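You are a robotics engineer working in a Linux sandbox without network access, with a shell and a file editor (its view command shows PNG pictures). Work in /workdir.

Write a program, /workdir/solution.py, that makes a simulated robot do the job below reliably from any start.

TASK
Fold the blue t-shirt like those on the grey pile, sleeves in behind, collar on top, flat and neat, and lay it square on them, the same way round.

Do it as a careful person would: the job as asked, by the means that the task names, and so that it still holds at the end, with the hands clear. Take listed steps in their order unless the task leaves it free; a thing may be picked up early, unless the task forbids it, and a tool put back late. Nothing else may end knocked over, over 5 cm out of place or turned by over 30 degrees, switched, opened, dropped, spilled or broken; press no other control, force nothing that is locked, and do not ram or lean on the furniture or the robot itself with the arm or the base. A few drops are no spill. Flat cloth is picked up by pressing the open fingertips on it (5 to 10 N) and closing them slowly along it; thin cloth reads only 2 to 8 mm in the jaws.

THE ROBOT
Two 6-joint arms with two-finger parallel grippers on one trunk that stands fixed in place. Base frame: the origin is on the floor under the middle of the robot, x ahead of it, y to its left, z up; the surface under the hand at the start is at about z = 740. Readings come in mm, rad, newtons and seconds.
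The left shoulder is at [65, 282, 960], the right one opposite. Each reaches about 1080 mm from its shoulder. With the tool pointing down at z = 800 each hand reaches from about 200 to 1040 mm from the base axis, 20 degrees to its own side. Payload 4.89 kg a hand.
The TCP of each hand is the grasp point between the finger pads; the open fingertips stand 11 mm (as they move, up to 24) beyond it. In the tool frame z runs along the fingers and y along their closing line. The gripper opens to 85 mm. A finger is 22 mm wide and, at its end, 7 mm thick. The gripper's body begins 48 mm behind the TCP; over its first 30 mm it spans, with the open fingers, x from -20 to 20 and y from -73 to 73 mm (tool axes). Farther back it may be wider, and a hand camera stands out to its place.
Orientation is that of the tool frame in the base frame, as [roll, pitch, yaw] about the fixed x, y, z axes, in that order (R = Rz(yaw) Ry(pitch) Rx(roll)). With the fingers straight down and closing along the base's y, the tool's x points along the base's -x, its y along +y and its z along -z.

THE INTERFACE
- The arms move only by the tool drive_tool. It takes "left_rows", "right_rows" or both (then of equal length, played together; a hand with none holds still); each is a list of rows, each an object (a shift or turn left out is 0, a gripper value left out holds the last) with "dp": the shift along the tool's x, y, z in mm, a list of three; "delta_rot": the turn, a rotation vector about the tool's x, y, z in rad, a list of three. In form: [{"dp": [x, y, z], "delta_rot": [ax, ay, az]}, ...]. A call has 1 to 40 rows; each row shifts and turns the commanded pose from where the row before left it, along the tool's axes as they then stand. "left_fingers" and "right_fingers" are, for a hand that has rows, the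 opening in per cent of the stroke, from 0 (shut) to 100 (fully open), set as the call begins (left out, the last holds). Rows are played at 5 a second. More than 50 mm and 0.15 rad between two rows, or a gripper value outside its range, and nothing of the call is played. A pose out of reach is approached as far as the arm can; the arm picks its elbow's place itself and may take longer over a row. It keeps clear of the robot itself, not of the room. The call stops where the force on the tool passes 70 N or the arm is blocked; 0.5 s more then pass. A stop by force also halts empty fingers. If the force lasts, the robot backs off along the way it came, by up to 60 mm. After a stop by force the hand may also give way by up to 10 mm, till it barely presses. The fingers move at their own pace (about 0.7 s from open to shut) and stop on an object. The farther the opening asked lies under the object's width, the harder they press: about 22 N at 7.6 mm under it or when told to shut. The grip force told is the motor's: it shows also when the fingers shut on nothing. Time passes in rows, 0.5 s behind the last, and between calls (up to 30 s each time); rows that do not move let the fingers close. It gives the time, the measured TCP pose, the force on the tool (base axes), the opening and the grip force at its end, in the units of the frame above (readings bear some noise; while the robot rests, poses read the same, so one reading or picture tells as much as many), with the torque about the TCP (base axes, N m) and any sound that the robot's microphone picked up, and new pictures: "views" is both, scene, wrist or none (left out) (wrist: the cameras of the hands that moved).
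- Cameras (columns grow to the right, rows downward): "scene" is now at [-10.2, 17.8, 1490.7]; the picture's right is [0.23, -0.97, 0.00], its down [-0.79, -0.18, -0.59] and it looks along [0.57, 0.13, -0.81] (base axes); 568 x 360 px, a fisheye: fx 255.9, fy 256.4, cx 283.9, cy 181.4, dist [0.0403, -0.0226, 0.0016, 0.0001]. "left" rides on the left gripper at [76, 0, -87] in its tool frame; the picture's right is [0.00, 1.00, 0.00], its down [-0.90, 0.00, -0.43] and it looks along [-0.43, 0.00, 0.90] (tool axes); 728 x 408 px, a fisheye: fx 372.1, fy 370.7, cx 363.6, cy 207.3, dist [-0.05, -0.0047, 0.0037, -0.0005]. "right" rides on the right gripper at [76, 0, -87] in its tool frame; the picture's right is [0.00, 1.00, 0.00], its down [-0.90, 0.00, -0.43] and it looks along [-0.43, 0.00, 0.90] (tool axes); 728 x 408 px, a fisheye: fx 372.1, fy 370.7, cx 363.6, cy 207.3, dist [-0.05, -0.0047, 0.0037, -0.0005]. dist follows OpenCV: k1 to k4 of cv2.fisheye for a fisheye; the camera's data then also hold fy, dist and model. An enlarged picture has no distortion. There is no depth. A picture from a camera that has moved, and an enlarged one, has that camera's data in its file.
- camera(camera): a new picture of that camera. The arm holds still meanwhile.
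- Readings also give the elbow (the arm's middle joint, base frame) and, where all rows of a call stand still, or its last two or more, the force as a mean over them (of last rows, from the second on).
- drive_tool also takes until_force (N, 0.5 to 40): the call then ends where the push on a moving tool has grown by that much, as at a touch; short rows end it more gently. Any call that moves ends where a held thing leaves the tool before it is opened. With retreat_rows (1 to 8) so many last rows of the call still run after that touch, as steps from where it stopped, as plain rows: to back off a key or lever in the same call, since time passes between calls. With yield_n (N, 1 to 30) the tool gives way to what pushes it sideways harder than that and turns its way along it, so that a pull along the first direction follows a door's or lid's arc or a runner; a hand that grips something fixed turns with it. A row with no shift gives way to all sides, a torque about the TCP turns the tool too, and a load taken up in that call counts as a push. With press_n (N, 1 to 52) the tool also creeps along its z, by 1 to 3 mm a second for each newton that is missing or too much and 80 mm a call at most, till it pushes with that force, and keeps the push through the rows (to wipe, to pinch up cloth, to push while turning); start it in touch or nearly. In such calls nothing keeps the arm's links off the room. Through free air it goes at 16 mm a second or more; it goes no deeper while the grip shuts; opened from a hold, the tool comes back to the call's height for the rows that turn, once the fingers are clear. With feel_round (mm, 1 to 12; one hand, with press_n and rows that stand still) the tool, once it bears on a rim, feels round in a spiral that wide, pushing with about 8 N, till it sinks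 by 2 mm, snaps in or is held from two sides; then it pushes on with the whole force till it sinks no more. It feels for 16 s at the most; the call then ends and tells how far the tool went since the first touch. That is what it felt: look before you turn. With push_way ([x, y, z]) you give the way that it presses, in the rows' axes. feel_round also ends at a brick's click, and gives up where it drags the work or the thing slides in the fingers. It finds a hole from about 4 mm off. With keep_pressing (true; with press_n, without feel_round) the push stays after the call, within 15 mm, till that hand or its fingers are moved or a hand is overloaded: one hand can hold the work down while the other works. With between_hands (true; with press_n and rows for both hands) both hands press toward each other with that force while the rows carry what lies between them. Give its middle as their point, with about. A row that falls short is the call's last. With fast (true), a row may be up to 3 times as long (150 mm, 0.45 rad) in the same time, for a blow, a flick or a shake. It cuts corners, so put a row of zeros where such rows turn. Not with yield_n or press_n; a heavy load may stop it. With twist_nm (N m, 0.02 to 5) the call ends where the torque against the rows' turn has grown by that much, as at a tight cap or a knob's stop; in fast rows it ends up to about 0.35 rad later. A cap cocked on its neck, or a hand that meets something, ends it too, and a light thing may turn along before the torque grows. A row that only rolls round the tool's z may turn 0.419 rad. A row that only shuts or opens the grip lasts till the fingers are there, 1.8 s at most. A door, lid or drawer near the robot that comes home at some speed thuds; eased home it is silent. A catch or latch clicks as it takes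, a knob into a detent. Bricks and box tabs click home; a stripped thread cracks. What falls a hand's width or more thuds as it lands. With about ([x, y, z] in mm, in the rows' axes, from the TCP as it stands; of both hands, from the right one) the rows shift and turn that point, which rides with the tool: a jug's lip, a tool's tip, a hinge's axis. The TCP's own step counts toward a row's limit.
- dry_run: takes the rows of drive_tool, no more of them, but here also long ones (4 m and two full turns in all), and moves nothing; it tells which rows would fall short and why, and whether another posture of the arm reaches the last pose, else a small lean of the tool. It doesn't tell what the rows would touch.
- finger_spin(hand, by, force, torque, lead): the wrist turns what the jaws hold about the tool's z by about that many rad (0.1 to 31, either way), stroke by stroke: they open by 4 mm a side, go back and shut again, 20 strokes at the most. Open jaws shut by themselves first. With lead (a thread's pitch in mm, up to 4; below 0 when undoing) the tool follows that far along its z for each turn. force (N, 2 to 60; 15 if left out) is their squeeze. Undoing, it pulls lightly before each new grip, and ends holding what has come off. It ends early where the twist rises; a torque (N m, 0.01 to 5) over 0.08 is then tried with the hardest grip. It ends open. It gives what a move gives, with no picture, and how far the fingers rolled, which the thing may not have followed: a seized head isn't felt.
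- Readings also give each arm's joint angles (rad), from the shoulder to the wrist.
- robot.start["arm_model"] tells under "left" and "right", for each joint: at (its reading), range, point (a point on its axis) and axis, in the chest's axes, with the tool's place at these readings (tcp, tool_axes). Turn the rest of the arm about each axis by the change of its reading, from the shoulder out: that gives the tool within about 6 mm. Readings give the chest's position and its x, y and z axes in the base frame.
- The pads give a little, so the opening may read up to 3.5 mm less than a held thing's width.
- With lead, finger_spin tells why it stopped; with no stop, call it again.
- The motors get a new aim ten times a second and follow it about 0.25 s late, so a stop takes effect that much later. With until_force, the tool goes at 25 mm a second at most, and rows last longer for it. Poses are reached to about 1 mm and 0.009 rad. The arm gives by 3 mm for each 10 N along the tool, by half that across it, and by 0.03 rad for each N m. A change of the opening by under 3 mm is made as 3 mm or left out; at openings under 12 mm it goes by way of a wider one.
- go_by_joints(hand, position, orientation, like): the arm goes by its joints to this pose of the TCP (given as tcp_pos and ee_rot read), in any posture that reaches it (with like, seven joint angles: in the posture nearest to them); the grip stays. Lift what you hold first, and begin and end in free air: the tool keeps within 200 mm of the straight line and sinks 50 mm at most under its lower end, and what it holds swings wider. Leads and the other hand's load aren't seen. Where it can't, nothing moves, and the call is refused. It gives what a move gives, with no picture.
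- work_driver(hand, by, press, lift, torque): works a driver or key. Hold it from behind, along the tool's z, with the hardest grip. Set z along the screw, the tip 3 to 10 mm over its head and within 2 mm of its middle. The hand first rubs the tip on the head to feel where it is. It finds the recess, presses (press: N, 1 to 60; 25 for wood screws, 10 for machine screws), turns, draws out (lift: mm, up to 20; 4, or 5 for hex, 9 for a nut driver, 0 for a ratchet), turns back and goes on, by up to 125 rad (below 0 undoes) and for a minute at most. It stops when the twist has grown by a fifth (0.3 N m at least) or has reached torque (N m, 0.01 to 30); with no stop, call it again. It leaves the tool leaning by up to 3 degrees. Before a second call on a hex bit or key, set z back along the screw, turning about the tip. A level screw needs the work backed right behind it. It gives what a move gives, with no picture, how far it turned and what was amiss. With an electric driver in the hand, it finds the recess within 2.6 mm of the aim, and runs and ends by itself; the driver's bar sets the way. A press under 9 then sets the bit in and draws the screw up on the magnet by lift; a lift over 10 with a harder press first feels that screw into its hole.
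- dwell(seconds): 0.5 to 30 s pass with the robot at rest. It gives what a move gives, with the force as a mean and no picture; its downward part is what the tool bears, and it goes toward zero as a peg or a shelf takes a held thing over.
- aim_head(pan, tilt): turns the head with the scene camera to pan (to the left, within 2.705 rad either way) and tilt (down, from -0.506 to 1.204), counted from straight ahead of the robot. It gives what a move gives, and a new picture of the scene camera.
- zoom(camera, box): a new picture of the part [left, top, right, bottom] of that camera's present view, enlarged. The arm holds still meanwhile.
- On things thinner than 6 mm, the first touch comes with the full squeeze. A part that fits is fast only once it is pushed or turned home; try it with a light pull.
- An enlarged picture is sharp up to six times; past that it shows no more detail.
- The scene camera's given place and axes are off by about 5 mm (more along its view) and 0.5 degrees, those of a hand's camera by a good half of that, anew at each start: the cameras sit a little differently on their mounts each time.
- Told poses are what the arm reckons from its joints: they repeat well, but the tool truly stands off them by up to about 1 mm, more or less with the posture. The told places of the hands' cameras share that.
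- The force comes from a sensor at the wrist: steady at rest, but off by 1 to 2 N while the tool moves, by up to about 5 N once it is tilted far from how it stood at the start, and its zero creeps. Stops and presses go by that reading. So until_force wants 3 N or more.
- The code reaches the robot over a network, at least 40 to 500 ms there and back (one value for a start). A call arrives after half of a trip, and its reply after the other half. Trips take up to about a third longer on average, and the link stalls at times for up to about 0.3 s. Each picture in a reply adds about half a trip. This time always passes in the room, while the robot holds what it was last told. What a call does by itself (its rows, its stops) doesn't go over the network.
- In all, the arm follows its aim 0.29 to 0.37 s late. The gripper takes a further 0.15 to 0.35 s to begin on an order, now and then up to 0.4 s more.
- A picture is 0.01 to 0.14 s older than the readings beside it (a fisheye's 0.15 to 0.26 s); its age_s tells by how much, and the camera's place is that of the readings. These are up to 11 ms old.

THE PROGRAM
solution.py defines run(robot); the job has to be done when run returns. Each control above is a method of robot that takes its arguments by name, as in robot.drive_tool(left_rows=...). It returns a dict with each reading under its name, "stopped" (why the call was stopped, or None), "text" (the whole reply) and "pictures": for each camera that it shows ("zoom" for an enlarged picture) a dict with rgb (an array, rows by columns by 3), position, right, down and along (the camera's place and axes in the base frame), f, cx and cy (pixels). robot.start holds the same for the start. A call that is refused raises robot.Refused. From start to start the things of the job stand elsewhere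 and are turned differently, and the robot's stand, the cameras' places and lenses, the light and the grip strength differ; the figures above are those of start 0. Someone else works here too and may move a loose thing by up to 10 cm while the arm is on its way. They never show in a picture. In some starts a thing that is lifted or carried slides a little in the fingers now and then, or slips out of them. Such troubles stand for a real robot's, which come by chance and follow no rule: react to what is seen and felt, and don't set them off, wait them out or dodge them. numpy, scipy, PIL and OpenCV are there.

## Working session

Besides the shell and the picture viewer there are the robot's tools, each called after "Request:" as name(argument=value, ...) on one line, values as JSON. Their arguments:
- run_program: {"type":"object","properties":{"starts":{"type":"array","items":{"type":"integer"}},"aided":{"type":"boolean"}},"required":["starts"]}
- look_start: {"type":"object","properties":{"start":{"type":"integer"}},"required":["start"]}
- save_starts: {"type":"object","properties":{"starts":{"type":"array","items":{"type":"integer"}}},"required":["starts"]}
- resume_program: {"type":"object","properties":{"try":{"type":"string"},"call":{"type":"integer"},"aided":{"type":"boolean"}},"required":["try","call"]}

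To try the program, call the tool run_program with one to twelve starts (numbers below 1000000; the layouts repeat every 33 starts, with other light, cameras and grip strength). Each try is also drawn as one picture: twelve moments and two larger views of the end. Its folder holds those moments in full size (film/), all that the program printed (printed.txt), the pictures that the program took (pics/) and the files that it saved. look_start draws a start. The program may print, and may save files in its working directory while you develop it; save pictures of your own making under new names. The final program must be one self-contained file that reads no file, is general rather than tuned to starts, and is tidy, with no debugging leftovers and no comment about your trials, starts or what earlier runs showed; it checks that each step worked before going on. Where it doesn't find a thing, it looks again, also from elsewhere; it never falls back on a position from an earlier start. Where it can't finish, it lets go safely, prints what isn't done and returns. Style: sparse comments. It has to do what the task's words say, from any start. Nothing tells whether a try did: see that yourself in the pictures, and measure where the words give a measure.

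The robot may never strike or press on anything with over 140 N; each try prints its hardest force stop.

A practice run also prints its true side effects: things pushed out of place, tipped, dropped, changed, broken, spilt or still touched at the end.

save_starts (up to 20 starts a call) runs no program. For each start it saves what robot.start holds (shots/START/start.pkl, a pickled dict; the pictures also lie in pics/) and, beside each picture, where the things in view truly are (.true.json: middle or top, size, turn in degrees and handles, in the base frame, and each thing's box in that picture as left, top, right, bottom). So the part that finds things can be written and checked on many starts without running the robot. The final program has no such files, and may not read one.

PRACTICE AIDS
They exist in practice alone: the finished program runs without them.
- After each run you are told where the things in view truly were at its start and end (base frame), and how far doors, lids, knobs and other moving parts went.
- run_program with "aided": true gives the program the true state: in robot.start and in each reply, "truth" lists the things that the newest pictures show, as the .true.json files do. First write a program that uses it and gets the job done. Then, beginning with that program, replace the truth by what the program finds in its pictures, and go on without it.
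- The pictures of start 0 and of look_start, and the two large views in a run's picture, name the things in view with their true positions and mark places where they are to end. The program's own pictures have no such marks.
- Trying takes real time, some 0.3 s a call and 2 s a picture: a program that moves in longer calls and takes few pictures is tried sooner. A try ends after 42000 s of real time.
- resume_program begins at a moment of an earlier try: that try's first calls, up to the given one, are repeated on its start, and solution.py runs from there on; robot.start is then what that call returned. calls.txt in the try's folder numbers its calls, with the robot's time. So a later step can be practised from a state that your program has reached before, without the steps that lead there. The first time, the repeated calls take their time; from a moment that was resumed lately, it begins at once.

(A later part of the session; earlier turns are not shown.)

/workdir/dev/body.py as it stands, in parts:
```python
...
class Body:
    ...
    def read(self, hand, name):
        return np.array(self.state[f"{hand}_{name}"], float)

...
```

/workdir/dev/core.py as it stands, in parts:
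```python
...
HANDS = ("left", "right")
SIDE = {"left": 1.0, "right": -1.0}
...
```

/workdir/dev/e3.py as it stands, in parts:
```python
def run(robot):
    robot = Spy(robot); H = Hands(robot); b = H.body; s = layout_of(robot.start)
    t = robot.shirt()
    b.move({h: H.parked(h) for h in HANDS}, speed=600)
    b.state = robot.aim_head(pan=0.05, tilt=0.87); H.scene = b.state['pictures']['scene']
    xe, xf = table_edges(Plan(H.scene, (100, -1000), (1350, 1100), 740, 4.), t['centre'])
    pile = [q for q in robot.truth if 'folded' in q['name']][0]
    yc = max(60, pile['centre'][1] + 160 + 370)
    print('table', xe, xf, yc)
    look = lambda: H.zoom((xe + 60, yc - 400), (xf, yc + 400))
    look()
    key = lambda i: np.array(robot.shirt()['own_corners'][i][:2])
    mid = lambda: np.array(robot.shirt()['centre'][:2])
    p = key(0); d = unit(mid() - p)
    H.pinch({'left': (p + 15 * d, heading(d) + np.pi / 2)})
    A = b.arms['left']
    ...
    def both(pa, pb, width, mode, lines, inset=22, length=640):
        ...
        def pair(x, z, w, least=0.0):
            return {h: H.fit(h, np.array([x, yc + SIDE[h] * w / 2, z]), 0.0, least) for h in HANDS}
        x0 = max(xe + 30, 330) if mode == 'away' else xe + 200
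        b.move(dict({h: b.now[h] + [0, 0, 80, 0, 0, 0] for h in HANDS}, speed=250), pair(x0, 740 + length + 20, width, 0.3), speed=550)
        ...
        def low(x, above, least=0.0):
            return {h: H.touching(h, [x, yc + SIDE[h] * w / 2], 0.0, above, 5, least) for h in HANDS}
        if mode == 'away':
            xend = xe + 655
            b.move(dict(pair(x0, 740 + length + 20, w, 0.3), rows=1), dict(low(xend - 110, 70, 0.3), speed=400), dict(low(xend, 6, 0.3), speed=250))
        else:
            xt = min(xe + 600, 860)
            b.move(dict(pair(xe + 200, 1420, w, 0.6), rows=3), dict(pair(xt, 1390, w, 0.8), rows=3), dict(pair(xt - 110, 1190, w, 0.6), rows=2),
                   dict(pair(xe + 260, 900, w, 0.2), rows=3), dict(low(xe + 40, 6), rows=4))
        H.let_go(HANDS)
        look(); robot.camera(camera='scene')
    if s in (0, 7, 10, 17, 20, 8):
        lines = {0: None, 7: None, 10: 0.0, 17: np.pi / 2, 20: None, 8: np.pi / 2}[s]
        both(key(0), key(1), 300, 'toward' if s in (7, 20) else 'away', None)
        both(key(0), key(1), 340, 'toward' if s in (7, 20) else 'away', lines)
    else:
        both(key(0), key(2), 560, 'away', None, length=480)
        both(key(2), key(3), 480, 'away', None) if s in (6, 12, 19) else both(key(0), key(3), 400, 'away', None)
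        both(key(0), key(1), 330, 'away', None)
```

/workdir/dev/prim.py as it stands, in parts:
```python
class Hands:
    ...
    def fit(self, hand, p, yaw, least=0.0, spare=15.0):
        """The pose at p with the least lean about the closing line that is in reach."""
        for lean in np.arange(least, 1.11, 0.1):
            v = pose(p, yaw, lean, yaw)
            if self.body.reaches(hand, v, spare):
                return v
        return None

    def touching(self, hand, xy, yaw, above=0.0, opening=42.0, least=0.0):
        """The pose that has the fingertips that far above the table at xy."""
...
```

```bash
cd /workdir/dev; python3 - <<'E'
s=open('e3.py').read()
s=s.replace("""            return {h: H.fit(h, np.array([x, yc + SIDE[h] * w / 2, z]), 0.0, least) for h in HANDS}
""","""            while True:
                o = {h: H.fit(h, np.array([x, yc + SIDE[h] * w / 2, z]), 0.0, least) for h in HANDS}
                if all(v is not None for v in o.values()): return o
                x -= 10
""")
s=s.replace("""            return {h: H.touching(h, [x, yc + SIDE[h] * w / 2], 0.0, above, 5, least) for h in HANDS}
""","""            while True:
                o = {h: H.touching(h, [x, yc + SIDE[h] * w / 2], 0.0, above, 5, least) for h in HANDS}
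                if all(v is not None for v in o.values()): return o
                x -= 10
""")
s=s.replace("yc = max(60, pile['centre'][1] + 160 + 370)","yc = max(40, pile['centre'][1] + 150 + 340)")
open('e3.py','w').write(s)
E
cat core.py body.py vis.py prim.py dbg.py e3.py > ../solution.py
python3 fake.py 0 7 10 17 20 8 6 12 19 14 18 11 2>&1 | grep -e START -e UNRE -e Error -e line -e table | head -60
```

```text
START 0
table 204.0 876.0 40
START 7
table 200.0 884.0 76.0
   UNREACHABLE left 17 [307.37 232.   846.71] (array([0.36, 0.03, 2.91, 3.47, 1.76, 0.31]), np.float64(717.1755348289878))
   UNREACHABLE left 18 [231.06 232.   820.07] (array([0.74, 1.07, 3.04, 4.71, 2.04, 0.59]), np.float64(765.0509116284097))
   UNREACHABLE left 19 [154.75 232.   793.42] (array([1.37, 1.1 , 2.96, 4.32, 2.46, 1.24]), np.float64(735.6106715292908))
   UNREACHABLE left 5 [148.75 279.6  955.42] (array([ 1.28, -1.05,  2.87,  2.15,  2.4 ,  1.13]), np.float64(700.0543344170511))
   UNREACHABLE left 6 [ 219.06  327.2  1004.07] (array([-0.12, -1.6 ,  2.68,  1.74,  1.5 , -0.09]), np.float64(625.9410714021649))
   UNREACHABLE left 17 [303.37 252.   846.71] (array([ 0.25, -0.01,  2.97,  3.5 ,  1.7 ,  0.21]), np.float64(738.7522306497698))
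   UNREACHABLE left 18 [225.06 252.   820.07] (array([0.63, 2.35, 3.14, 6.13, 1.98, 0.5 ]), np.float64(788.0899357079581))
   UNREACHABLE left 19 [146.75 252.   793.42] (array([1.39, 1.32, 3.  , 4.55, 2.47, 1.28]), np.float64(752.0960547157005))
   UNREACHABLE left 2 [ 68.44 252.   786.78] (array([1.93, 0.44, 2.78, 2.62, 2.56, 2.27]), np.float64(668.553434093444))
   UNREACHABLE left 3 [ 68.44 252.   806.78] (array([1.93, 0.31, 2.78, 2.48, 2.56, 2.27]), np.float64(668.0599954860073))
   UNREACHABLE left 5 [140.75 295.6  955.42] (array([ 1.31, -1.18,  2.86,  1.98,  2.41,  1.18]), np.float64(697.2776570826585))
   UNREACHABLE left 6 [ 213.06  339.2  1004.07] (array([-0.06, -1.6 ,  2.68,  1.74,  1.53, -0.05]), np.float64(626.1751079702565))
START 10
table 252.0 940.0 40
START 17
table 260.0 948.0 49.0
START 20
table 248.0 940.0 40
START 8
table 300.0 976.0 63.0
START 6
table 256.0 940.0 114.0
START 12
table 320.0 1008.0 103.0
   UNREACHABLE right 4 [967.85 -68.   912.37] (array([0.25, 1.34, 0.09, 1.72, 1.64, 0.24]), np.float64(0.7449888598063126))
START 19
table 300.0 984.0 102.0
START 14
table 300.0 980.0 128.0
START 18
table 288.0 964.0 147.0
START 11
table 304.0 984.0 157.0
```

```bash
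cd /workdir/dev; sed -i "s/s in (7, 20) else/s in (8, 20) else/g; s/7: None, 10: 0.0, 17: np.pi \/ 2, 20: None, 8: np.pi \/ 2/7: 0.0, 10: 0.0, 17: np.pi \/ 2, 20: None, 8: np.pi \/ 2/" e3.py
cat core.py body.py vis.py prim.py dbg.py e3.py > ../solution.py
python3 fake.py 7 20 8 2>&1 | grep -e START -e UNRE -e Error -e line -e table | head -60
```

```text
START 7
table 200.0 884.0 76.0
START 20
table 248.0 940.0 40
START 8
table 300.0 976.0 63.0
```

Request:
run_program(starts=[0,7,10,17,20,8,6,12,19,14,18,11], aided=true)

```text
start 0: the program ran to its end; ended at 64 s after 28 calls; force stops 2, the hardest at 296 N; side effects: none; picture: runs/006_start0/film.png
truly, at the start (base frame, mm): blue work t-shirt middle [500.0, 47.0, 779.0], its own corners (two of the hem, then the upper outer ends) [[369.0, 63.0, 742.0], [451.0, 56.0, 742.0], [502.0, -23.0, 741.0], [397.0, 149.0, 741.0]], the middle of its top edge [621.0, 62.0, 742.0], 14% lying open; folded work t-shirt middle [472.0, -472.0, 769.0], turned -101.0 degrees; folded work t-shirt middle [488.0, -469.0, 749.0], turned -104.0 degrees
truly, at the end (base frame, mm): blue work t-shirt middle [645.0, -38.0, 753.0], its own corners (two of the hem, then the upper outer ends) [[868.0, 262.0, 746.0], [653.0, 3.0, 770.0], [577.0, -226.0, 741.0], [452.0, 43.0, 749.0]], the middle of its top edge [435.0, -157.0, 761.0], 49% lying open; folded work t-shirt middle [472.0, -472.0, 769.0], turned -101.0 degrees; folded work t-shirt middle [488.0, -469.0, 749.0], turned -104.0 degrees
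   ! left joints allow a turn about the tool's z of: [4.014, -2.094]
    ! right joints allow a turn about the tool's z of: [4.014, -2.094]
    T [[868, 262, 746], [653, 3, 770], [577, -226, 741], [452, 43, 749]] neck [435, -157, 761] open 0.49 top 789.0
pinch {'left': (array([854.88, 244.34]), -0.6392207711029876), 'right': (array([648.79, -18.59]), -0.19270075866238567)} {'left': 0.0, 'right': 0.0}
#23 drive_tool {'left_rows': 9, 'right_rows': 9, 'fast': True} real 3/664 clock 49.4
    left [329.2, 209.6, 1399.4] F [1.0, 0.4, -0.4] w 0.0 g 17.3
    right [332.3, -129.6, 1400.6] F [-0.5, 0.6, 0.9] w 0.0 g 16.6
    ! left joints allow a turn about the tool's z of: [3.316, -2.618]
    ! right joints allow a turn about the tool's z of: [2.443, -3.491]
    T [[868, 262, 746], [653, 3, 770], [577, -226, 741], [452, 43, 749]] neck [435, -157, 761] open 0.49 top 789.0
#24 drive_tool {'left_rows': 10, 'right_rows': 10, 'until_force': 4, 'views': 'scene'} real 4/668 clock 55.1
    left [330.2, 310.3, 1399.5] F [-0.2, 0.3, -0.4] w 0.0 g 17.5
    right [328.3, -230.5, 1399.9] F [-0.5, 0.9, 1.0] w 0.0 g 16.9
    ! left joints allow a turn about the tool's z of: [2.793, -3.142]
    ! right joints allow a turn about the tool's z of: [2.793, -3.316]
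    T [[868, 262, 746], [653, 3, 770], [577, -226, 741], [452, 43, 749]] neck [435, -157, 761] open 0.49 top 789.0
width 532.0
#25 drive_tool {'left_rows': 13, 'right_rows': 13, 'fast': True} real 3/670 clock 59.5
    left [853.7, 309.3, 771.6] F [-0.1, 0.2, -0.1] w 0.0 g 17.4
    right [853.7, -227.1, 771.3] F [-0.6, 0.3, 0.9] w 0.0 g 16.9
    ! left joints allow a turn about the tool's z of: [2.967, -2.967]
    ! right joints allow a turn about the tool's z of: [2.967, -3.142]
    T [[868, 262, 746], [653, 3, 770], [577, -226, 741], [452, 43, 749]] neck [435, -157, 761] open 0.49 top 789.0
#26 drive_tool {'left_rows': 10, 'right_rows': 10, 'left_fingers': 50, 'right_fingers': 50, 'fast': True} real 2/672 clock 63.2
    left [429.6, 468.7, 1149.5] F [0.4, 0.0, 0.0] w 42.4 g 0.1
    right [431.4, -468.9, 1151.0] F [0.3, 0.3, 0.1] w 43.1 g 0.1
    ! left joints allow a turn about the tool's z of: [2.443, -3.491]
    ! right joints allow a turn about the tool's z of: [3.491, -2.443]
    T [[868, 262, 746], [653, 3, 770], [577, -226, 741], [452, 43, 749]] neck [435, -157, 761] open 0.49 top 789.0
#27 zoom {'camera': 'scene', 'box': [158, 139, 401, 273]} real 1/673 clock None
#28 camera {'camera': 'scene'} real 1/674 clock None

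start 7: the program ran to its end; ended at 68 s after 28 calls; force stops 2, the hardest at 261 N; side effects: none; picture: runs/006_start7/film.png
truly, at the start (base frame, mm): blue work t-shirt middle [397.0, 10.0, 779.0], its own corners (two of the hem, then the upper outer ends) [[268.0, 38.0, 742.0], [349.0, 23.0, 742.0], [393.0, -59.0, 741.0], [303.0, 121.0, 741.0]], the middle of its top edge [519.0, 15.0, 742.0], 14% lying open; folded work t-shirt middle [526.0, -414.0, 769.0], turned -87.0 degrees; folded work t-shirt middle [541.0, -406.0, 749.0], turned -89.0 degrees
truly, at the end (base frame, mm): blue work t-shirt middle [681.0, 36.0, 753.0], its own corners (two of the hem, then the upper outer ends) [[828.0, 236.0, 746.0], [870.0, -115.0, 780.0], [578.0, -193.0, 743.0], [514.0, 237.0, 741.0]], the middle of its top edge [499.0, -41.0, 744.0], 51% lying open; folded work t-shirt middle [526.0, -414.0, 769.0], turned -87.0 degrees; folded work t-shirt middle [541.0, -406.0, 749.0], turned -89.0 degrees
2] w 0.0 g 14.8
    ! left joints allow a turn about the tool's z of: [1.571, -4.363]
    ! right joints allow a turn about the tool's z of: [4.189, -1.745]
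    T [[828, 236, 746], [870, -115, 780], [578, -193, 743], [514, 237, 741]] neck [499, -41, 744] open 0.51 top 785.0
pinch {'left': (array([814.97, 218.27]), 0.0), 'right': (array([ 852.81, -101.27]), 0.0)} {'left': 0.0, 'right': 0.0}
#23 drive_tool {'left_rows': 9, 'right_rows': 9, 'fast': True} real 2/700 clock 54.5
    left [329.5, 246.3, 1401.4] F [0.4, -0.6, 0.8] w 0.0 g 20.4
    right [328.9, -97.4, 1400.9] F [-1.0, 0.0, 0.7] w 0.0 g 15.5
    ! left joints allow a turn about the tool's z of: [3.142, -2.793]
    ! right joints allow a turn about the tool's z of: [2.269, -3.665]
    T [[828, 236, 746], [870, -115, 780], [578, -193, 743], [514, 237, 741]] neck [499, -41, 744] open 0.51 top 785.0
#24 drive_tool {'left_rows': 10, 'right_rows': 10, 'until_force': 4, 'views': 'scene'} real 4/703 clock 59.6
    left [330.6, 346.0, 1399.8] F [0.6, -0.2, 1.6] w 0.0 g 20.1
    right [331.4, -193.1, 1399.3] F [-0.4, 0.6, 0.4] w 0.0 g 15.2
    ! left joints allow a turn about the tool's z of: [2.618, -3.316]
    ! right joints allow a turn about the tool's z of: [2.618, -3.316]
    T [[828, 236, 746], [870, -115, 780], [578, -193, 743], [514, 237, 741]] neck [499, -41, 744] open 0.51 top 785.0
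width 532.0
#25 drive_tool {'left_rows': 13, 'right_rows': 13, 'fast': True} real 3/706 clock 63.3
    left [850.1, 347.1, 770.7] F [0.0, -0.1, 1.0] w 0.0 g 19.5
    right [850.3, -194.3, 771.9] F [-0.5, 0.2, 0.7] w 0.0 g 14.9
    ! left joints allow a turn about the tool's z of: [2.967, -3.142]
    ! right joints allow a turn about the tool's z of: [2.793, -3.142]
    T [[828, 236, 746], [870, -115, 780], [578, -193, 743], [514, 237, 741]] neck [499, -41, 744] open 0.51 top 785.0
#26 drive_tool {'left_rows': 10, 'right_rows': 10, 'left_fingers': 50, 'right_fingers': 50, 'fast': True} real 2/708 clock 67.1
    left [429.8, 468.8, 1149.7] F [-0.4, 0.0, 0.6] w 42.5 g 0.1
    right [429.1, -468.4, 1148.0] F [0.0, 0.6, -0.2] w 42.5 g 0.0
    ! left joints allow a turn about the tool's z of: [2.443, -3.491]
    ! right joints allow a turn about the tool's z of: [3.491, -2.443]
    T [[828, 236, 746], [870, -115, 780], [578, -193, 743], [514, 237, 741]] neck [499, -41, 744] open 0.51 top 785.0
#27 zoom {'camera': 'scene', 'box': [149, 137, 390, 274]} real 1/709 clock None
#28 camera {'camera': 'scene'} real 1/710 clock None

start 10: the program ran to its end; ended at 74 s after 28 calls; force stops 2, the hardest at 448 N; side effects: none; picture: runs/006_start10/film.png
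truly, at the start (base frame, mm): blue work t-shirt middle [544.0, -75.0, 779.0], its own corners (two of the hem, then the upper outer ends) [[429.0, -8.0, 742.0], [502.0, -47.0, 742.0], [518.0, -140.0, 741.0], [489.0, 60.0, 741.0]], the middle of its top edge [661.0, -108.0, 742.0], 14% lying open; folded work t-shirt middle [478.0, -469.0, 769.0], turned -92.0 degrees; folded work t-shirt middle [494.0, -468.0, 749.0], turned -94.0 degrees
truly, at the end (base frame, mm): blue work t-shirt middle [655.0, -47.0, 748.0], its own corners (two of the hem, then the upper outer ends) [[929.0, 216.0, 743.0], [849.0, -225.0, 759.0], [564.0, -265.0, 741.0], [423.0, 208.0, 757.0]], the middle of its top edge [381.0, -139.0, 742.0], 68% lying open; folded work t-shirt middle [478.0, -469.0, 769.0], turned -92.0 degrees; folded work t-shirt middle [494.0, -468.0, 749.0], turned -94.0 degrees
 g 33.6
    ! left joints allow a turn about the tool's z of: [1.571, -4.363]
    ! right joints allow a turn about the tool's z of: [4.363, -1.571]
    T [[929, 216, 743], [828, -222, 761], [564, -265, 741], [423, 208, 757]] neck [381, -139, 742] open 0.68 top 780.0
pinch {'left': (array([913.13, 200.76]), 0.0), 'right': (array([ 812.44, -206.44]), 0.0)} {'left': 0.0, 'right': 0.0}
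#23 drive_tool {'left_rows': 9, 'right_rows': 9, 'fast': True} real 3/720 clock 57.9
    left [328.8, 212.2, 1399.0] F [0.0, 0.4, -0.8] w 0.0 g 33.3
    right [329.4, -128.0, 1396.5] F [0.6, 0.1, 0.6] w 0.0 g 33.7
    ! left joints allow a turn about the tool's z of: [3.316, -2.618]
    ! right joints allow a turn about the tool's z of: [2.443, -3.491]
    T [[929, 216, 743], [828, -222, 761], [564, -265, 741], [423, 208, 757]] neck [381, -139, 742] open 0.68 top 780.0
#24 drive_tool {'left_rows': 11, 'right_rows': 11, 'until_force': 4, 'views': 'scene'} real 5/724 clock 64.1
    left [329.7, 309.7, 1400.0] F [0.2, -0.7, -0.5] w 0.0 g 33.1
    right [327.2, -230.5, 1400.7] F [1.1, 0.4, -0.1] w 0.0 g 33.6
    ! left joints allow a turn about the tool's z of: [2.793, -3.142]
    ! right joints allow a turn about the tool's z of: [2.793, -3.316]
    T [[929, 216, 743], [828, -222, 761], [564, -265, 741], [423, 208, 757]] neck [381, -139, 742] open 0.68 top 780.0
width 532.0
#25 drive_tool {'left_rows': 14, 'right_rows': 14, 'fast': True} real 7/731 clock 68.2
    left [892.7, 304.5, 770.7] F [-0.4, 0.2, 0.0] w 0.0 g 33.6
    right [894.0, -228.0, 771.8] F [0.5, 0.0, 0.4] w 0.0 g 33.5
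    ! left joints allow a turn about the tool's z of: [2.967, -2.967]
    ! right joints allow a turn about the tool's z of: [2.967, -3.142]
    T [[929, 216, 743], [859, -233, 764], [564, -265, 741], [423, 208, 757]] neck [381, -139, 742] open 0.68 top 780.0
#26 drive_tool {'left_rows': 10, 'right_rows': 10, 'left_fingers': 50, 'right_fingers': 50, 'fast': True} real 18/749 clock 72.4
    left [429.6, 468.2, 1148.2] F [-0.4, -0.6, -0.1] w 42.8 g 0.0
    right [431.5, -471.9, 1147.9] F [0.7, 0.2, -0.2] w 42.4 g 0.1
    ! left joints allow a turn about the tool's z of: [2.443, -3.491]
    ! right joints allow a turn about the tool's z of: [3.491, -2.443]
    T [[929, 216, 743], [849, -225, 759], [564, -265, 741], [423, 208, 757]] neck [381, -139, 742] open 0.68 top 780.0
#27 zoom {'camera': 'scene', 'box': [161, 132, 398, 261]} real 1/750 clock None
#28 camera {'camera': 'scene'} real 1/751 clock None

start 17: the program ran to its end; ended at 63 s after 28 calls; force stops 0; side effects: none; picture: runs/006_start17/film.png
truly, at the start (base frame, mm): blue work t-shirt middle [483.0, -50.0, 779.0], its own corners (two of the hem, then the upper outer ends) [[362.0, 3.0, 742.0], [438.0, -28.0, 742.0], [465.0, -118.0, 741.0], [413.0, 77.0, 741.0]], the middle of its top edge [603.0, -70.0, 742.0], 14% lying open; folded work t-shirt middle [573.0, -441.0, 769.0], turned -92.0 degrees; folded work t-shirt middle [590.0, -440.0, 749.0], turned -95.0 degrees
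truly, at the end (base frame, mm): blue work t-shirt middle [701.0, -199.0, 758.0], its own corners (two of the hem, then the upper outer ends) [[475.0, -156.0, 741.0], [485.0, -80.0, 754.0], [738.0, -147.0, 782.0], [539.0, -179.0, 771.0]], the middle of its top edge [782.0, -280.0, 763.0], 26% lying open; folded work t-shirt middle [573.0, -441.0, 769.0], turned -92.0 degrees; folded work t-shirt middle [590.0, -440.0, 749.0], turned -95.0 degrees
ped in row 1 (left hand): the held thing left the tool; the commanded pose is now the measured one
    T [[702, -179, 741], [675, -106, 749], [574, -160, 746], [641, -180, 743]] neck [649, -292, 765] open 0.18 top 804.0
pinch {'left': (array([ 690.53, -118.35]), 1.5707963267948966), 'right': (array([ 724.01, -184.54]), 1.5707963267948966)} {'left': 0.0, 'right': 3.1}
#23 drive_tool {'left_rows': 9, 'right_rows': 9, 'fast': True} real 33/807 clock 48.3
    left [332.4, 218.9, 1399.9] F [-1.0, -0.1, -0.4] w 0.0 g 0.6
    right [329.0, -120.1, 1397.7] F [0.4, -1.1, -2.2] w 3.1 g 38.6
    ! left joints allow a turn about the tool's z of: [3.316, -2.793]
    ! right joints allow a turn about the tool's z of: [2.443, -3.491]
    T [[481, -79, 798], [373, -67, 885], [308, -82, 1174], [367, -115, 946]] neck [297, -138, 1199] open 0.09 top 1393.0
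#24 drive_tool {'left_rows': 10, 'right_rows': 10, 'until_force': 4, 'views': 'scene'} real 37/844 clock 53.9
    left [329.1, 319.3, 1400.1] F [-0.4, -0.2, 0.2] w 0.0 g 0.8
    right [330.6, -220.8, 1399.0] F [0.3, -0.5, -2.1] w 3.1 g 38.5
    ! left joints allow a turn about the tool's z of: [2.793, -3.142]
    ! right joints allow a turn about the tool's z of: [2.793, -3.316]
    T [[451, -166, 795], [365, -139, 890], [310, -182, 1175], [349, -203, 948]] neck [300, -252, 1201] open 0.08 top 1394.0
width 532.0
#25 drive_tool {'left_rows': 14, 'right_rows': 14, 'fast': True} real 30/874 clock 57.5
    left [909.4, 310.9, 774.6] F [-0.1, -0.2, 0.4] w 0.0 g 1.0
    right [907.8, -216.0, 777.2] F [-2.7, -0.1, 9.7] w 3.1 g 38.8
    ! left joints allow a turn about the tool's z of: [2.967, -2.967]
    ! right joints allow a turn about the tool's z of: [2.967, -3.142]
    T [[475, -156, 741], [485, -81, 754], [743, -149, 784], [539, -179, 772]] neck [782, -281, 766] open 0.26 top 803.0
#26 drive_tool {'left_rows': 10, 'right_rows': 10, 'left_fingers': 50, 'right_fingers': 50, 'fast': True} real 33/907 clock 62.7
    left [431.4, 471.1, 1149.7] F [-0.5, -0.5, 0.3] w 42.7 g 0.1
    right [430.7, -472.2, 1144.0] F [-0.4, 0.5, 0.0] w 42.3 g 0.0
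    ! left joints allow a turn about the tool's z of: [2.443, -3.491]
    ! right joints allow a turn about the tool's z of: [3.491, -2.443]
    T [[475, -156, 741], [485, -80, 754], [738, -147, 782], [539, -179, 771]] neck [782, -280, 763] open 0.26 top 803.0
#27 zoom {'camera': 'scene', 'box': [160, 129, 395, 257]} real 1/908 clock None
#28 camera {'camera': 'scene'} real 0/908 clock None

start 20: the program ran to its end; ended at 76 s after 28 calls; force stops 0; side effects: none; picture: runs/006_start20/film.png
truly, at the start (base frame, mm): blue work t-shirt middle [526.0, -78.0, 779.0], its own corners (two of the hem, then the upper outer ends) [[424.0, 6.0, 742.0], [490.0, -44.0, 742.0], [491.0, -138.0, 741.0], [493.0, 63.0, 741.0]], the middle of its top edge [637.0, -129.0, 742.0], 14% lying open; folded work t-shirt middle [582.0, -454.0, 769.0], turned -82.0 degrees; folded work t-shirt middle [596.0, -439.0, 749.0], turned -84.0 degrees
truly, at the end (base frame, mm): blue work t-shirt middle [553.0, -32.0, 747.0], its own corners (two of the hem, then the upper outer ends) [[428.0, 294.0, 766.0], [773.0, 294.0, 753.0], [882.0, -174.0, 748.0], [406.0, -172.0, 753.0]], the middle of its top edge [544.0, -297.0, 744.0], 78% lying open; folded work t-shirt middle [582.0, -454.0, 769.0], turned -82.0 degrees; folded work t-shirt middle [596.0, -439.0, 749.0], turned -84.0 degrees
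.3 , -76.46]), -1.2249217669576553)} {'left': 4.8, 'right': 4.3}
#23 drive_tool {'left_rows': 8, 'right_rows': 8, 'fast': True} real 42/847 clock 57.0
    left [443.3, 133.7, 1416.3] F [0.1, 0.1, -0.6] w 4.3 g 4.1
    right [434.1, -72.7, 1394.6] F [-0.4, 0.7, -0.8] w 4.1 g 27.5
    ! left joints allow a turn about the tool's z of: [3.491, -2.443]
    ! right joints allow a turn about the tool's z of: [2.443, -3.491]
    T [[465, 135, 1411], [461, 202, 945], [458, -86, 776], [472, -34, 1348]] neck [425, -134, 1112] open 0.12 top 1411.0
#24 drive_tool {'left_rows': 18, 'right_rows': 18, 'until_force': 4, 'views': 'scene'} real 60/907 clock 64.9
    left [447.7, 290.5, 1402.3] F [0.3, -3.2, -0.8] w 5.2 g 5.3
    right [446.5, -211.9, 1399.2] F [-0.3, 3.3, -0.4] w 4.1 g 28.1
    ! left joints allow a turn about the tool's z of: [2.967, -2.967]
    ! right joints allow a turn about the tool's z of: [2.793, -3.142]
    ! stopped in row 17 (left hand): the force on the tool changed by as much as was asked; the commanded pose now lies on the row's line, as far along as the tool got
    T [[470, 292, 1397], [465, 306, 924], [432, -158, 780], [489, -185, 1345]] neck [413, -239, 1112] open 0.1 top 1397.0
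width 494.4
#25 drive_tool {'left_rows': 22, 'right_rows': 22, 'fast': True} real 38/945 clock 70.1
    left [383.2, 288.5, 863.5] F [0.0, -2.2, -0.4] w 4.8 g 5.4
    right [354.6, -207.5, 856.9] F [0.2, 2.8, 0.6] w 4.1 g 27.8
    ! left hand out of reach, approached as far as the arm can: row 18 (row 18: the arm would meet the robot's body; short by 30.0 mm and 0.052 rad)
    ! left joints allow a turn about the tool's z of: [2.967, -2.967]
    ! right joints allow a turn about the tool's z of: [2.618, -3.316]
    T [[405, 289, 862], [772, 294, 753], [882, -174, 748], [400, -178, 806]] neck [545, -298, 743] open 0.75 top 862.0
#26 drive_tool {'left_rows': 8, 'right_rows': 8, 'left_fingers': 50, 'right_fingers': 50, 'fast': True} real 16/961 clock 74.2
    left [429.2, 471.9, 1149.0] F [-0.1, 0.0, 0.1] w 42.8 g 0.1
    right [428.4, -469.1, 1150.4] F [-0.1, 0.0, 0.3] w 42.8 g 0.1
    ! left joints allow a turn about the tool's z of: [2.443, -3.491]
    ! right joints allow a turn about the tool's z of: [3.491, -2.443]
    T [[428, 294, 766], [773, 294, 753], [882, -174, 748], [406, -172, 753]] neck [544, -297, 744] open 0.78 top 786.0
#27 zoom {'camera': 'scene', 'box': [161, 130, 398, 260]} real 1/962 clock None
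#28 camera {'camera': 'scene'} real 1/963 clock None

start 8: the program ran to its end; ended at 60 s after 28 calls; force stops 0; side effects: none; picture: runs/006_start8/film.png
truly, at the start (base frame, mm): blue work t-shirt middle [549.0, 87.0, 779.0], its own corners (two of the hem, then the upper outer ends) [[421.0, 123.0, 742.0], [501.0, 103.0, 742.0], [540.0, 18.0, 741.0], [461.0, 203.0, 741.0]], the middle of its top edge [670.0, 85.0, 742.0], 14% lying open; folded work t-shirt middle [515.0, -427.0, 769.0], turned -89.0 degrees; folded work t-shirt middle [532.0, -423.0, 749.0], turned -92.0 degrees
truly, at the end (base frame, mm): blue work t-shirt middle [536.0, 50.0, 752.0], its own corners (two of the hem, then the upper outer ends) [[321.0, 266.0, 742.0], [328.0, -126.0, 759.0], [882.0, -81.0, 741.0], [324.0, -27.0, 745.0]], the middle of its top edge [652.0, 9.0, 742.0], 43% lying open; folded work t-shirt middle [515.0, -427.0, 769.0], turned -89.0 degrees; folded work t-shirt middle [532.0, -423.0, 749.0], turned -92.0 degrees
, 747], [323, -169, 741]] neck [668, -71, 742] open 0.41 top 780.0
pinch {'left': (array([312.74, 140.99]), 1.5707963267948966), 'right': (array([ 331.88, -161.89]), 1.5707963267948966)} {'left': 5.2, 'right': 4.4}
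#23 drive_tool {'left_rows': 8, 'right_rows': 8, 'fast': True} real 27/730 clock 48.8
    left [503.0, 235.1, 1394.7] F [-0.3, -2.5, -0.9] w 2.8 g 25.3
    right [501.8, -104.1, 1395.5] F [-0.2, 2.8, -0.4] w 4.4 g 25.7
    ! left joints allow a turn about the tool's z of: [3.142, -2.793]
    ! right joints allow a turn about the tool's z of: [2.618, -3.316]
    T [[493, 227, 1363], [488, -105, 1385], [473, -96, 854], [499, -112, 1359]] neck [527, 3, 1007] open 0.11 top 1403.0
#24 drive_tool {'left_rows': 11, 'right_rows': 11, 'until_force': 4, 'views': 'scene'} real 19/749 clock 50.5
    left [503.1, 245.1, 1395.6] F [-0.5, -4.9, -0.7] w 2.8 g 25.9
    right [502.7, -114.6, 1396.6] F [-0.2, 4.4, 0.6] w 4.4 g 25.8
    ! left joints allow a turn about the tool's z of: [3.142, -2.967]
    ! right joints allow a turn about the tool's z of: [2.618, -3.316]
    ! stopped in row 3 (left hand): the force on the tool changed by as much as was asked; the commanded pose now lies on the row's line, as far along as the tool got
    T [[493, 240, 1363], [488, -116, 1386], [561, -105, 852], [499, -120, 1357]] neck [534, 4, 1020] open 0.12 top 1405.0
width 351.7
#25 drive_tool {'left_rows': 19, 'right_rows': 19, 'fast': True} real 46/794 clock 55.2
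    left [340.9, 243.2, 771.1] F [-0.4, -6.9, 1.7] w 2.8 g 25.8
    right [344.4, -119.0, 771.4] F [1.4, 5.9, 3.9] w 4.4 g 25.8
    ! left joints allow a turn about the tool's z of: [3.142, -2.793]
    ! right joints allow a turn about the tool's z of: [2.443, -3.491]
    T [[321, 244, 743], [328, -121, 765], [883, -81, 741], [339, -124, 741]] neck [653, 9, 742] open 0.42 top 797.0
#26 drive_tool {'left_rows': 9, 'right_rows': 9, 'left_fingers': 50, 'right_fingers': 50, 'fast': True} real 25/819 clock 59.6
    left [431.9, 470.6, 1149.0] F [0.2, -0.4, 0.2] w 42.8 g 0.0
    right [431.1, -468.5, 1149.4] F [-0.6, 0.0, -0.3] w 42.4 g 0.0
    ! left joints allow a turn about the tool's z of: [2.443, -3.491]
    ! right joints allow a turn about the tool's z of: [3.491, -2.443]
    T [[321, 266, 742], [328, -126, 759], [882, -81, 741], [324, -27, 745]] neck [652, 9, 742] open 0.43 top 797.0
#27 zoom {'camera': 'scene', 'box': [160, 125, 389, 247]} real 1/820 clock None
#28 camera {'camera': 'scene'} real 1/821 clock None

start 6: the program crashed; ended at 64 s after 30 calls; force stops 3, the hardest at 354 N; side effects: none; picture: runs/006_start6/film.png
truly, at the start (base frame, mm): blue work t-shirt middle [529.0, 138.0, 779.0], its own corners (two of the hem, then the upper outer ends) [[434.0, 231.0, 742.0], [495.0, 175.0, 742.0], [487.0, 82.0, 741.0], [509.0, 282.0, 741.0]], the middle of its top edge [633.0, 77.0, 742.0], 14% lying open; folded work t-shirt middle [510.0, -376.0, 769.0], turned -85.0 degrees; folded work t-shirt middle [525.0, -366.0, 749.0], turned -88.0 degrees
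truly, at the end (base frame, mm): blue work t-shirt middle [788.0, 94.0, 747.0], its own corners (two of the hem, then the upper outer ends) [[948.0, 476.0, 747.0], [828.0, 82.0, 759.0], [936.0, -278.0, 755.0], [467.0, 230.0, 746.0]], the middle of its top edge [607.0, -117.0, 742.0], 67% lying open; white washing tub middle [685.0, 740.0, 775.0], turned -4.0 degrees
60.6
    left [429.5, 468.1, 1147.0] F [-0.1, -0.2, -0.3] w 43.3 g 0.1
    right [429.1, -470.1, 1148.2] F [-0.1, 0.5, 0.4] w 42.5 g 0.1
    ! left joints allow a turn about the tool's z of: [2.443, -3.491]
    ! right joints allow a turn about the tool's z of: [3.491, -2.443]
    T [[948, 476, 747], [828, 82, 759], [936, -278, 755], [467, 230, 746]] neck [607, -117, 742] open 0.67 top 776.0
#27 zoom {'camera': 'scene', 'box': [144, 130, 377, 259]} real 1/703 clock None
#28 camera {'camera': 'scene'} real 1/704 clock None
#29 drive_tool {'left_rows': 10, 'right_rows': 10, 'left_fingers': 49.411764705882355, 'right_fingers': 49.411764705882355, 'fast': True} real 1/705 clock 63.3
    left [890.1, 451.6, 911.3] F [-1.3, -1.0, 1.4] w 43.3 g 0.1
    right [769.3, 40.3, 914.2] F [-1.7, 0.0, 1.2] w 42.5 g 0.0
    ! left joints allow a turn about the tool's z of: [3.84, -2.094]
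    ! right joints allow a turn about the tool's z of: [2.269, -3.665]
    ! stopped in row 8 (left hand): the force on the tool passed its limit at 143 N (the readings are from after the stop); the commanded pose is now the measured one
    T [[948, 476, 747], [828, 82, 759], [936, -278, 755], [467, 230, 746]] neck [607, -117, 742] open 0.67 top 776.0
Traceback (most recent call last):
  File "solution.py", line 391, in run
    both(key(0), key(1), 330, 'away', None)
    ~~~~^^^^^^^^^^^^^^^^^^^^^^^^^^^^^^^^^^^
  File "solution.py", line 359, in both
    print('pinch', spots, H.pinch(spots))
                          ~~~~~~~^^^^^^^
  File "solution.py", line 274, in pinch
    b.move(dict(low, rows=3), press_n=force)
    ~~~~~~^^^^^^^^^^^^^^^^^^^^^^^^^^^^^^^^^^
  File "solution.py", line 169, in move
    return self.play(paths, **options)
           ~~~~~~~~~^^^^^^^^^^^^^^^^^^
  File "solution.py", line 144, in play
    self.state = self.robot.drive_tool(**rows, **extra)
                 ~~~~~~~~~~~~~~~~~~~~~^^^^^^^^^^^^^^^^^
  File "solution.py", line 303, in g
    t = _time.time(); r = f(**kw); self.n += 1
                          ~^^^^^^
Refused: fast goes without yield_n and press_n

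start 12: the program crashed; ended at 62 s after 30 calls; force stops 3, the hardest at 194 N; side effects: none; picture: runs/006_start12/film.png
truly, at the start (base frame, mm): blue work t-shirt middle [569.0, 58.0, 779.0], its own corners (two of the hem, then the upper outer ends) [[443.0, 98.0, 742.0], [522.0, 76.0, 742.0], [558.0, -11.0, 741.0], [486.0, 178.0, 741.0]], the middle of its top edge [690.0, 52.0, 742.0], 14% lying open; folded work t-shirt middle [556.0, -387.0, 769.0], turned -102.0 degrees; folded work t-shirt middle [571.0, -384.0, 749.0], turned -104.0 degrees
truly, at the end (base frame, mm): blue work t-shirt middle [904.0, 108.0, 752.0], its own corners (two of the hem, then the upper outer ends) [[986.0, 394.0, 795.0], [770.0, 189.0, 742.0], [952.0, -218.0, 758.0], [670.0, 210.0, 749.0]], the middle of its top edge [852.0, -109.0, 742.0], 39% lying open; white washing tub middle [735.0, 640.0, 775.0], turned -4.0 degrees

    left [429.8, 469.9, 1149.2] F [-0.2, -0.2, -0.1] w 43.1 g 0.0
    right [430.7, -469.0, 1149.1] F [0.2, 0.5, -0.4] w 42.3 g 0.1
    ! left joints allow a turn about the tool's z of: [2.443, -3.491]
    ! right joints allow a turn about the tool's z of: [3.491, -2.443]
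    T [[986, 394, 795], [770, 189, 742], [952, -218, 758], [670, 210, 749]] neck [852, -109, 742] open 0.39 top 810.0
#27 zoom {'camera': 'scene', 'box': [152, 122, 378, 242]} real 1/709 clock None
#28 camera {'camera': 'scene'} real 1/709 clock None
#29 drive_tool {'left_rows': 10, 'right_rows': 10, 'left_fingers': 49.411764705882355, 'right_fingers': 49.411764705882355, 'fast': True} real 1/711 clock 61.4
    left [936.6, 375.6, 910.4] F [-0.7, -0.5, 1.7] w 43.1 g 0.1
    right [757.5, 138.3, 916.3] F [-2.9, -3.0, 0.8] w 42.3 g 0.4
    ! left joints allow a turn about the tool's z of: [4.189, -1.745]
    ! right joints allow a turn about the tool's z of: [1.92, -4.014]
    ! stopped in row 8 (left hand): the force on the tool passed its limit at 194 N (the readings are from after the stop); the commanded pose is now the measured one
    T [[986, 394, 795], [770, 189, 742], [952, -218, 758], [670, 210, 749]] neck [852, -109, 742] open 0.39 top 810.0
Traceback (most recent call last):
  File "solution.py", line 391, in run
    both(key(0), key(1), 330, 'away', None)
    ~~~~^^^^^^^^^^^^^^^^^^^^^^^^^^^^^^^^^^^
  File "solution.py", line 359, in both
    print('pinch', spots, H.pinch(spots))
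                          ~~~~~~~^^^^^^^
  File "solution.py", line 274, in pinch
    b.move(dict(low, rows=3), press_n=force)
    ~~~~~~^^^^^^^^^^^^^^^^^^^^^^^^^^^^^^^^^^
  File "solution.py", line 169, in move
    return self.play(paths, **options)
           ~~~~~~~~~^^^^^^^^^^^^^^^^^^
  File "solution.py", line 144, in play
    self.state = self.robot.drive_tool(**rows, **extra)
                 ~~~~~~~~~~~~~~~~~~~~~^^^^^^^^^^^^^^^^^
  File "solution.py", line 303, in g
    t = _time.time(); r = f(**kw); self.n += 1
                          ~^^^^^^
Refused: fast goes without yield_n and press_n

start 19: the program ran to its end; ended at 85 s after 37 calls; force stops 4, the hardest at 273 N; side effects: none; picture: runs/006_start19/film.png
truly, at the start (base frame, mm): blue work t-shirt middle [562.0, 45.0, 779.0], its own corners (two of the hem, then the upper outer ends) [[430.0, 52.0, 742.0], [512.0, 50.0, 742.0], [569.0, -24.0, 741.0], [451.0, 139.0, 741.0]], the middle of its top edge [681.0, 69.0, 742.0], 14% lying open; folded work t-shirt middle [605.0, -388.0, 769.0], turned -87.0 degrees; folded work t-shirt middle [621.0, -380.0, 749.0], turned -89.0 degrees
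truly, at the end (base frame, mm): blue work t-shirt middle [888.0, 71.0, 750.0], its own corners (two of the hem, then the upper outer ends) [[966.0, 443.0, 753.0], [817.0, 96.0, 757.0], [989.0, -271.0, 761.0], [598.0, 170.0, 751.0]], the middle of its top edge [803.0, -148.0, 743.0], 48% lying open; folded work t-shirt middle [605.0, -388.0, 769.0], turned -87.0 degrees; folded work t-shirt middle [621.0, -380.0, 749.0], turned -89.0 degrees
ts allow a turn about the tool's z of: [4.189, -1.92]
    ! right joints allow a turn about the tool's z of: [2.269, -3.665]
    T [[967, 444, 752], [814, 92, 758], [987, -268, 761], [596, 173, 751]] neck [794, -148, 742] open 0.48 top 785.0
pinch {'left': (array([962.21, 422.53]), -0.21952267361188982), 'right': (array([835.15,  85.96]), 1.2924966677897851)} {'left': 0.0, 'right': 0.0}
#32 drive_tool {'left_rows': 10, 'right_rows': 10, 'fast': True} real 2/707 clock 71.2
    left [331.5, 264.0, 1400.5] F [-0.6, 0.5, -1.3] w 0.0 g 23.4
    right [330.3, -63.4, 1400.4] F [0.3, -0.4, -0.1] w 0.0 g 21.6
    ! left joints allow a turn about the tool's z of: [3.142, -2.967]
    ! right joints allow a turn about the tool's z of: [2.269, -3.665]
    T [[967, 444, 752], [814, 92, 758], [987, -268, 761], [596, 173, 751]] neck [794, -148, 742] open 0.48 top 785.0
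#33 drive_tool {'left_rows': 11, 'right_rows': 11, 'until_force': 4, 'views': 'scene'} real 4/711 clock 76.3
    left [330.0, 367.0, 1400.4] F [-0.8, -0.3, -1.4] w 0.0 g 24.1
    right [330.5, -162.8, 1399.6] F [0.6, 0.6, 0.1] w 0.0 g 22.1
    ! left joints allow a turn about the tool's z of: [2.618, -3.491]
    ! right joints allow a turn about the tool's z of: [2.443, -3.491]
    T [[967, 444, 752], [814, 92, 758], [987, -268, 761], [596, 173, 751]] neck [794, -148, 742] open 0.48 top 785.0
width 522.0
#34 drive_tool {'left_rows': 14, 'right_rows': 14, 'fast': True} real 9/720 clock 80.3
    left [945.5, 362.2, 775.5] F [-1.9, 0.4, 1.1] w 0.0 g 23.4
    right [941.6, -156.6, 772.1] F [-1.2, 0.5, 1.1] w 0.0 g 21.6
    ! left joints allow a turn about the tool's z of: [2.967, -3.142]
    ! right joints allow a turn about the tool's z of: [2.793, -3.142]
    T [[968, 445, 752], [817, 96, 757], [989, -270, 761], [598, 171, 751]] neck [804, -148, 742] open 0.48 top 785.0
#35 drive_tool {'left_rows': 11, 'right_rows': 11, 'left_fingers': 50, 'right_fingers': 50, 'fast': True} real 33/753 clock 84.2
    left [430.8, 469.5, 1150.1] F [0.1, 0.5, -0.1] w 42.0 g 0.1
    right [432.1, -471.8, 1149.3] F [-0.5, 0.0, -0.4] w 42.7 g 0.1
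    ! left joints allow a turn about the tool's z of: [2.443, -3.491]
    ! right joints allow a turn about the tool's z of: [3.491, -2.443]
    T [[966, 443, 753], [817, 96, 757], [989, -271, 761], [598, 170, 751]] neck [803, -148, 743] open 0.48 top 784.0
#36 zoom {'camera': 'scene', 'box': [150, 125, 379, 248]} real 1/754 clock None
#37 camera {'camera': 'scene'} real 1/755 clock None

start 14: the program ran to its end; ended at 111 s after 38 calls; force stops 4, the hardest at 155 N; side effects: none; picture: runs/006_start14/film.png
truly, at the start (base frame, mm): blue work t-shirt middle [488.0, 159.0, 779.0], its own corners (two of the hem, then the upper outer ends) [[370.0, 219.0, 742.0], [445.0, 184.0, 742.0], [467.0, 93.0, 741.0], [426.0, 290.0, 741.0]], the middle of its top edge [607.0, 133.0, 742.0], 14% lying open; folded work t-shirt middle [569.0, -362.0, 769.0], turned -84.0 degrees; folded work t-shirt middle [584.0, -351.0, 749.0], turned -87.0 degrees
truly, at the end (base frame, mm): blue work t-shirt middle [798.0, 103.0, 746.0], its own corners (two of the hem, then the upper outer ends) [[973.0, 502.0, 753.0], [883.0, 86.0, 773.0], [948.0, -251.0, 749.0], [479.0, 256.0, 748.0]], the middle of its top edge [607.0, -99.0, 742.0], 70% lying open; folded work t-shirt middle [569.0, -362.0, 769.0], turned -84.0 degrees; folded work t-shirt middle [584.0, -351.0, 749.0], turned -87.0 degrees
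left joints allow a turn about the tool's z of: [3.84, -2.094]
    ! right joints allow a turn about the tool's z of: [2.269, -3.665]
    T [[977, 497, 753], [879, 81, 774], [947, -252, 749], [479, 256, 748]] neck [607, -99, 742] open 0.69 top 780.0
pinch {'left': (array([967.84, 477.  ]), -0.42967510273913767), 'right': (array([857.67,  86.4 ]), 4.464577463645988)} {'left': 0.0, 'right': 0.0}
#33 drive_tool {'left_rows': 10, 'right_rows': 10, 'fast': True} real 3/640 clock 96.9
    left [332.9, 292.7, 1398.5] F [0.3, 0.4, -0.5] w 0.0 g 15.8
    right [336.6, -35.3, 1402.0] F [0.2, -0.5, 0.5] w 0.0 g 14.5
    ! left joints allow a turn about the tool's z of: [2.967, -2.967]
    ! right joints allow a turn about the tool's z of: [2.269, -3.665]
    T [[977, 497, 753], [879, 81, 774], [947, -252, 749], [479, 256, 748]] neck [607, -99, 742] open 0.69 top 780.0
#34 drive_tool {'left_rows': 11, 'right_rows': 11, 'until_force': 4, 'views': 'scene'} real 4/644 clock 102.5
    left [334.1, 393.3, 1400.4] F [0.3, 0.3, -0.4] w 0.0 g 16.1
    right [332.0, -137.2, 1400.2] F [0.1, 0.2, 0.4] w 0.0 g 15.7
    ! left joints allow a turn about the tool's z of: [2.443, -3.491]
    ! right joints allow a turn about the tool's z of: [2.443, -3.491]
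    T [[977, 497, 753], [879, 81, 774], [947, -252, 749], [479, 256, 748]] neck [607, -99, 742] open 0.69 top 780.0
width 522.0
#35 drive_tool {'left_rows': 14, 'right_rows': 14, 'fast': True} real 21/666 clock 106.9
    left [952.5, 389.1, 773.1] F [0.4, 0.0, 0.1] w 0.0 g 16.4
    right [950.3, -127.9, 771.2] F [0.0, -0.1, 0.4] w 0.0 g 15.1
    ! left joints allow a turn about the tool's z of: [2.793, -3.142]
    ! right joints allow a turn about the tool's z of: [2.793, -3.142]
    T [[978, 498, 753], [880, 83, 773], [947, -253, 749], [479, 256, 748]] neck [607, -99, 742] open 0.7 top 779.0
#36 drive_tool {'left_rows': 11, 'right_rows': 11, 'left_fingers': 50, 'right_fingers': 50, 'fast': True} real 22/688 clock 110.6
    left [431.6, 469.7, 1148.8] F [0.2, -0.4, 0.0] w 43.2 g 0.1
    right [431.0, -470.5, 1148.4] F [-0.4, -0.1, 0.5] w 42.3 g 0.1
    ! left joints allow a turn about the tool's z of: [2.443, -3.491]
    ! right joints allow a turn about the tool's z of: [3.491, -2.443]
    T [[973, 502, 753], [883, 86, 773], [948, -251, 749], [479, 256, 748]] neck [607, -99, 742] open 0.7 top 777.0
#37 zoom {'camera': 'scene', 'box': [145, 124, 371, 246]} real 1/688 clock None
#38 camera {'camera': 'scene'} real 1/689 clock None

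start 18: the program ran to its end; ended at 84 s after 37 calls; force stops 4, the hardest at 200 N; side effects: shirt tub was pushed out of place; picture: runs/006_start18/film.png
truly, at the start (base frame, mm): blue work t-shirt middle [550.0, 72.0, 779.0], its own corners (two of the hem, then the upper outer ends) [[442.0, 148.0, 742.0], [511.0, 103.0, 742.0], [519.0, 10.0, 741.0], [507.0, 210.0, 741.0]], the middle of its top edge [663.0, 28.0, 742.0], 14% lying open; folded work t-shirt middle [568.0, -343.0, 769.0], turned -96.0 degrees; folded work t-shirt middle [584.0, -345.0, 749.0], turned -98.0 degrees; white washing tub middle [735.0, 640.0, 775.0], turned -4.0 degrees
truly, at the end (base frame, mm): blue work t-shirt middle [870.0, 87.0, 747.0], its own corners (two of the hem, then the upper outer ends) [[967.0, 499.0, 749.0], [721.0, 239.0, 746.0], [969.0, -250.0, 768.0], [585.0, 124.0, 743.0]], the middle of its top edge [832.0, -164.0, 742.0], 54% lying open; folded work t-shirt middle [568.0, -343.0, 769.0], turned -96.0 degrees; folded work t-shirt middle [584.0, -345.0, 749.0], turned -98.0 degrees
allow a turn about the tool's z of: [4.014, -1.92]
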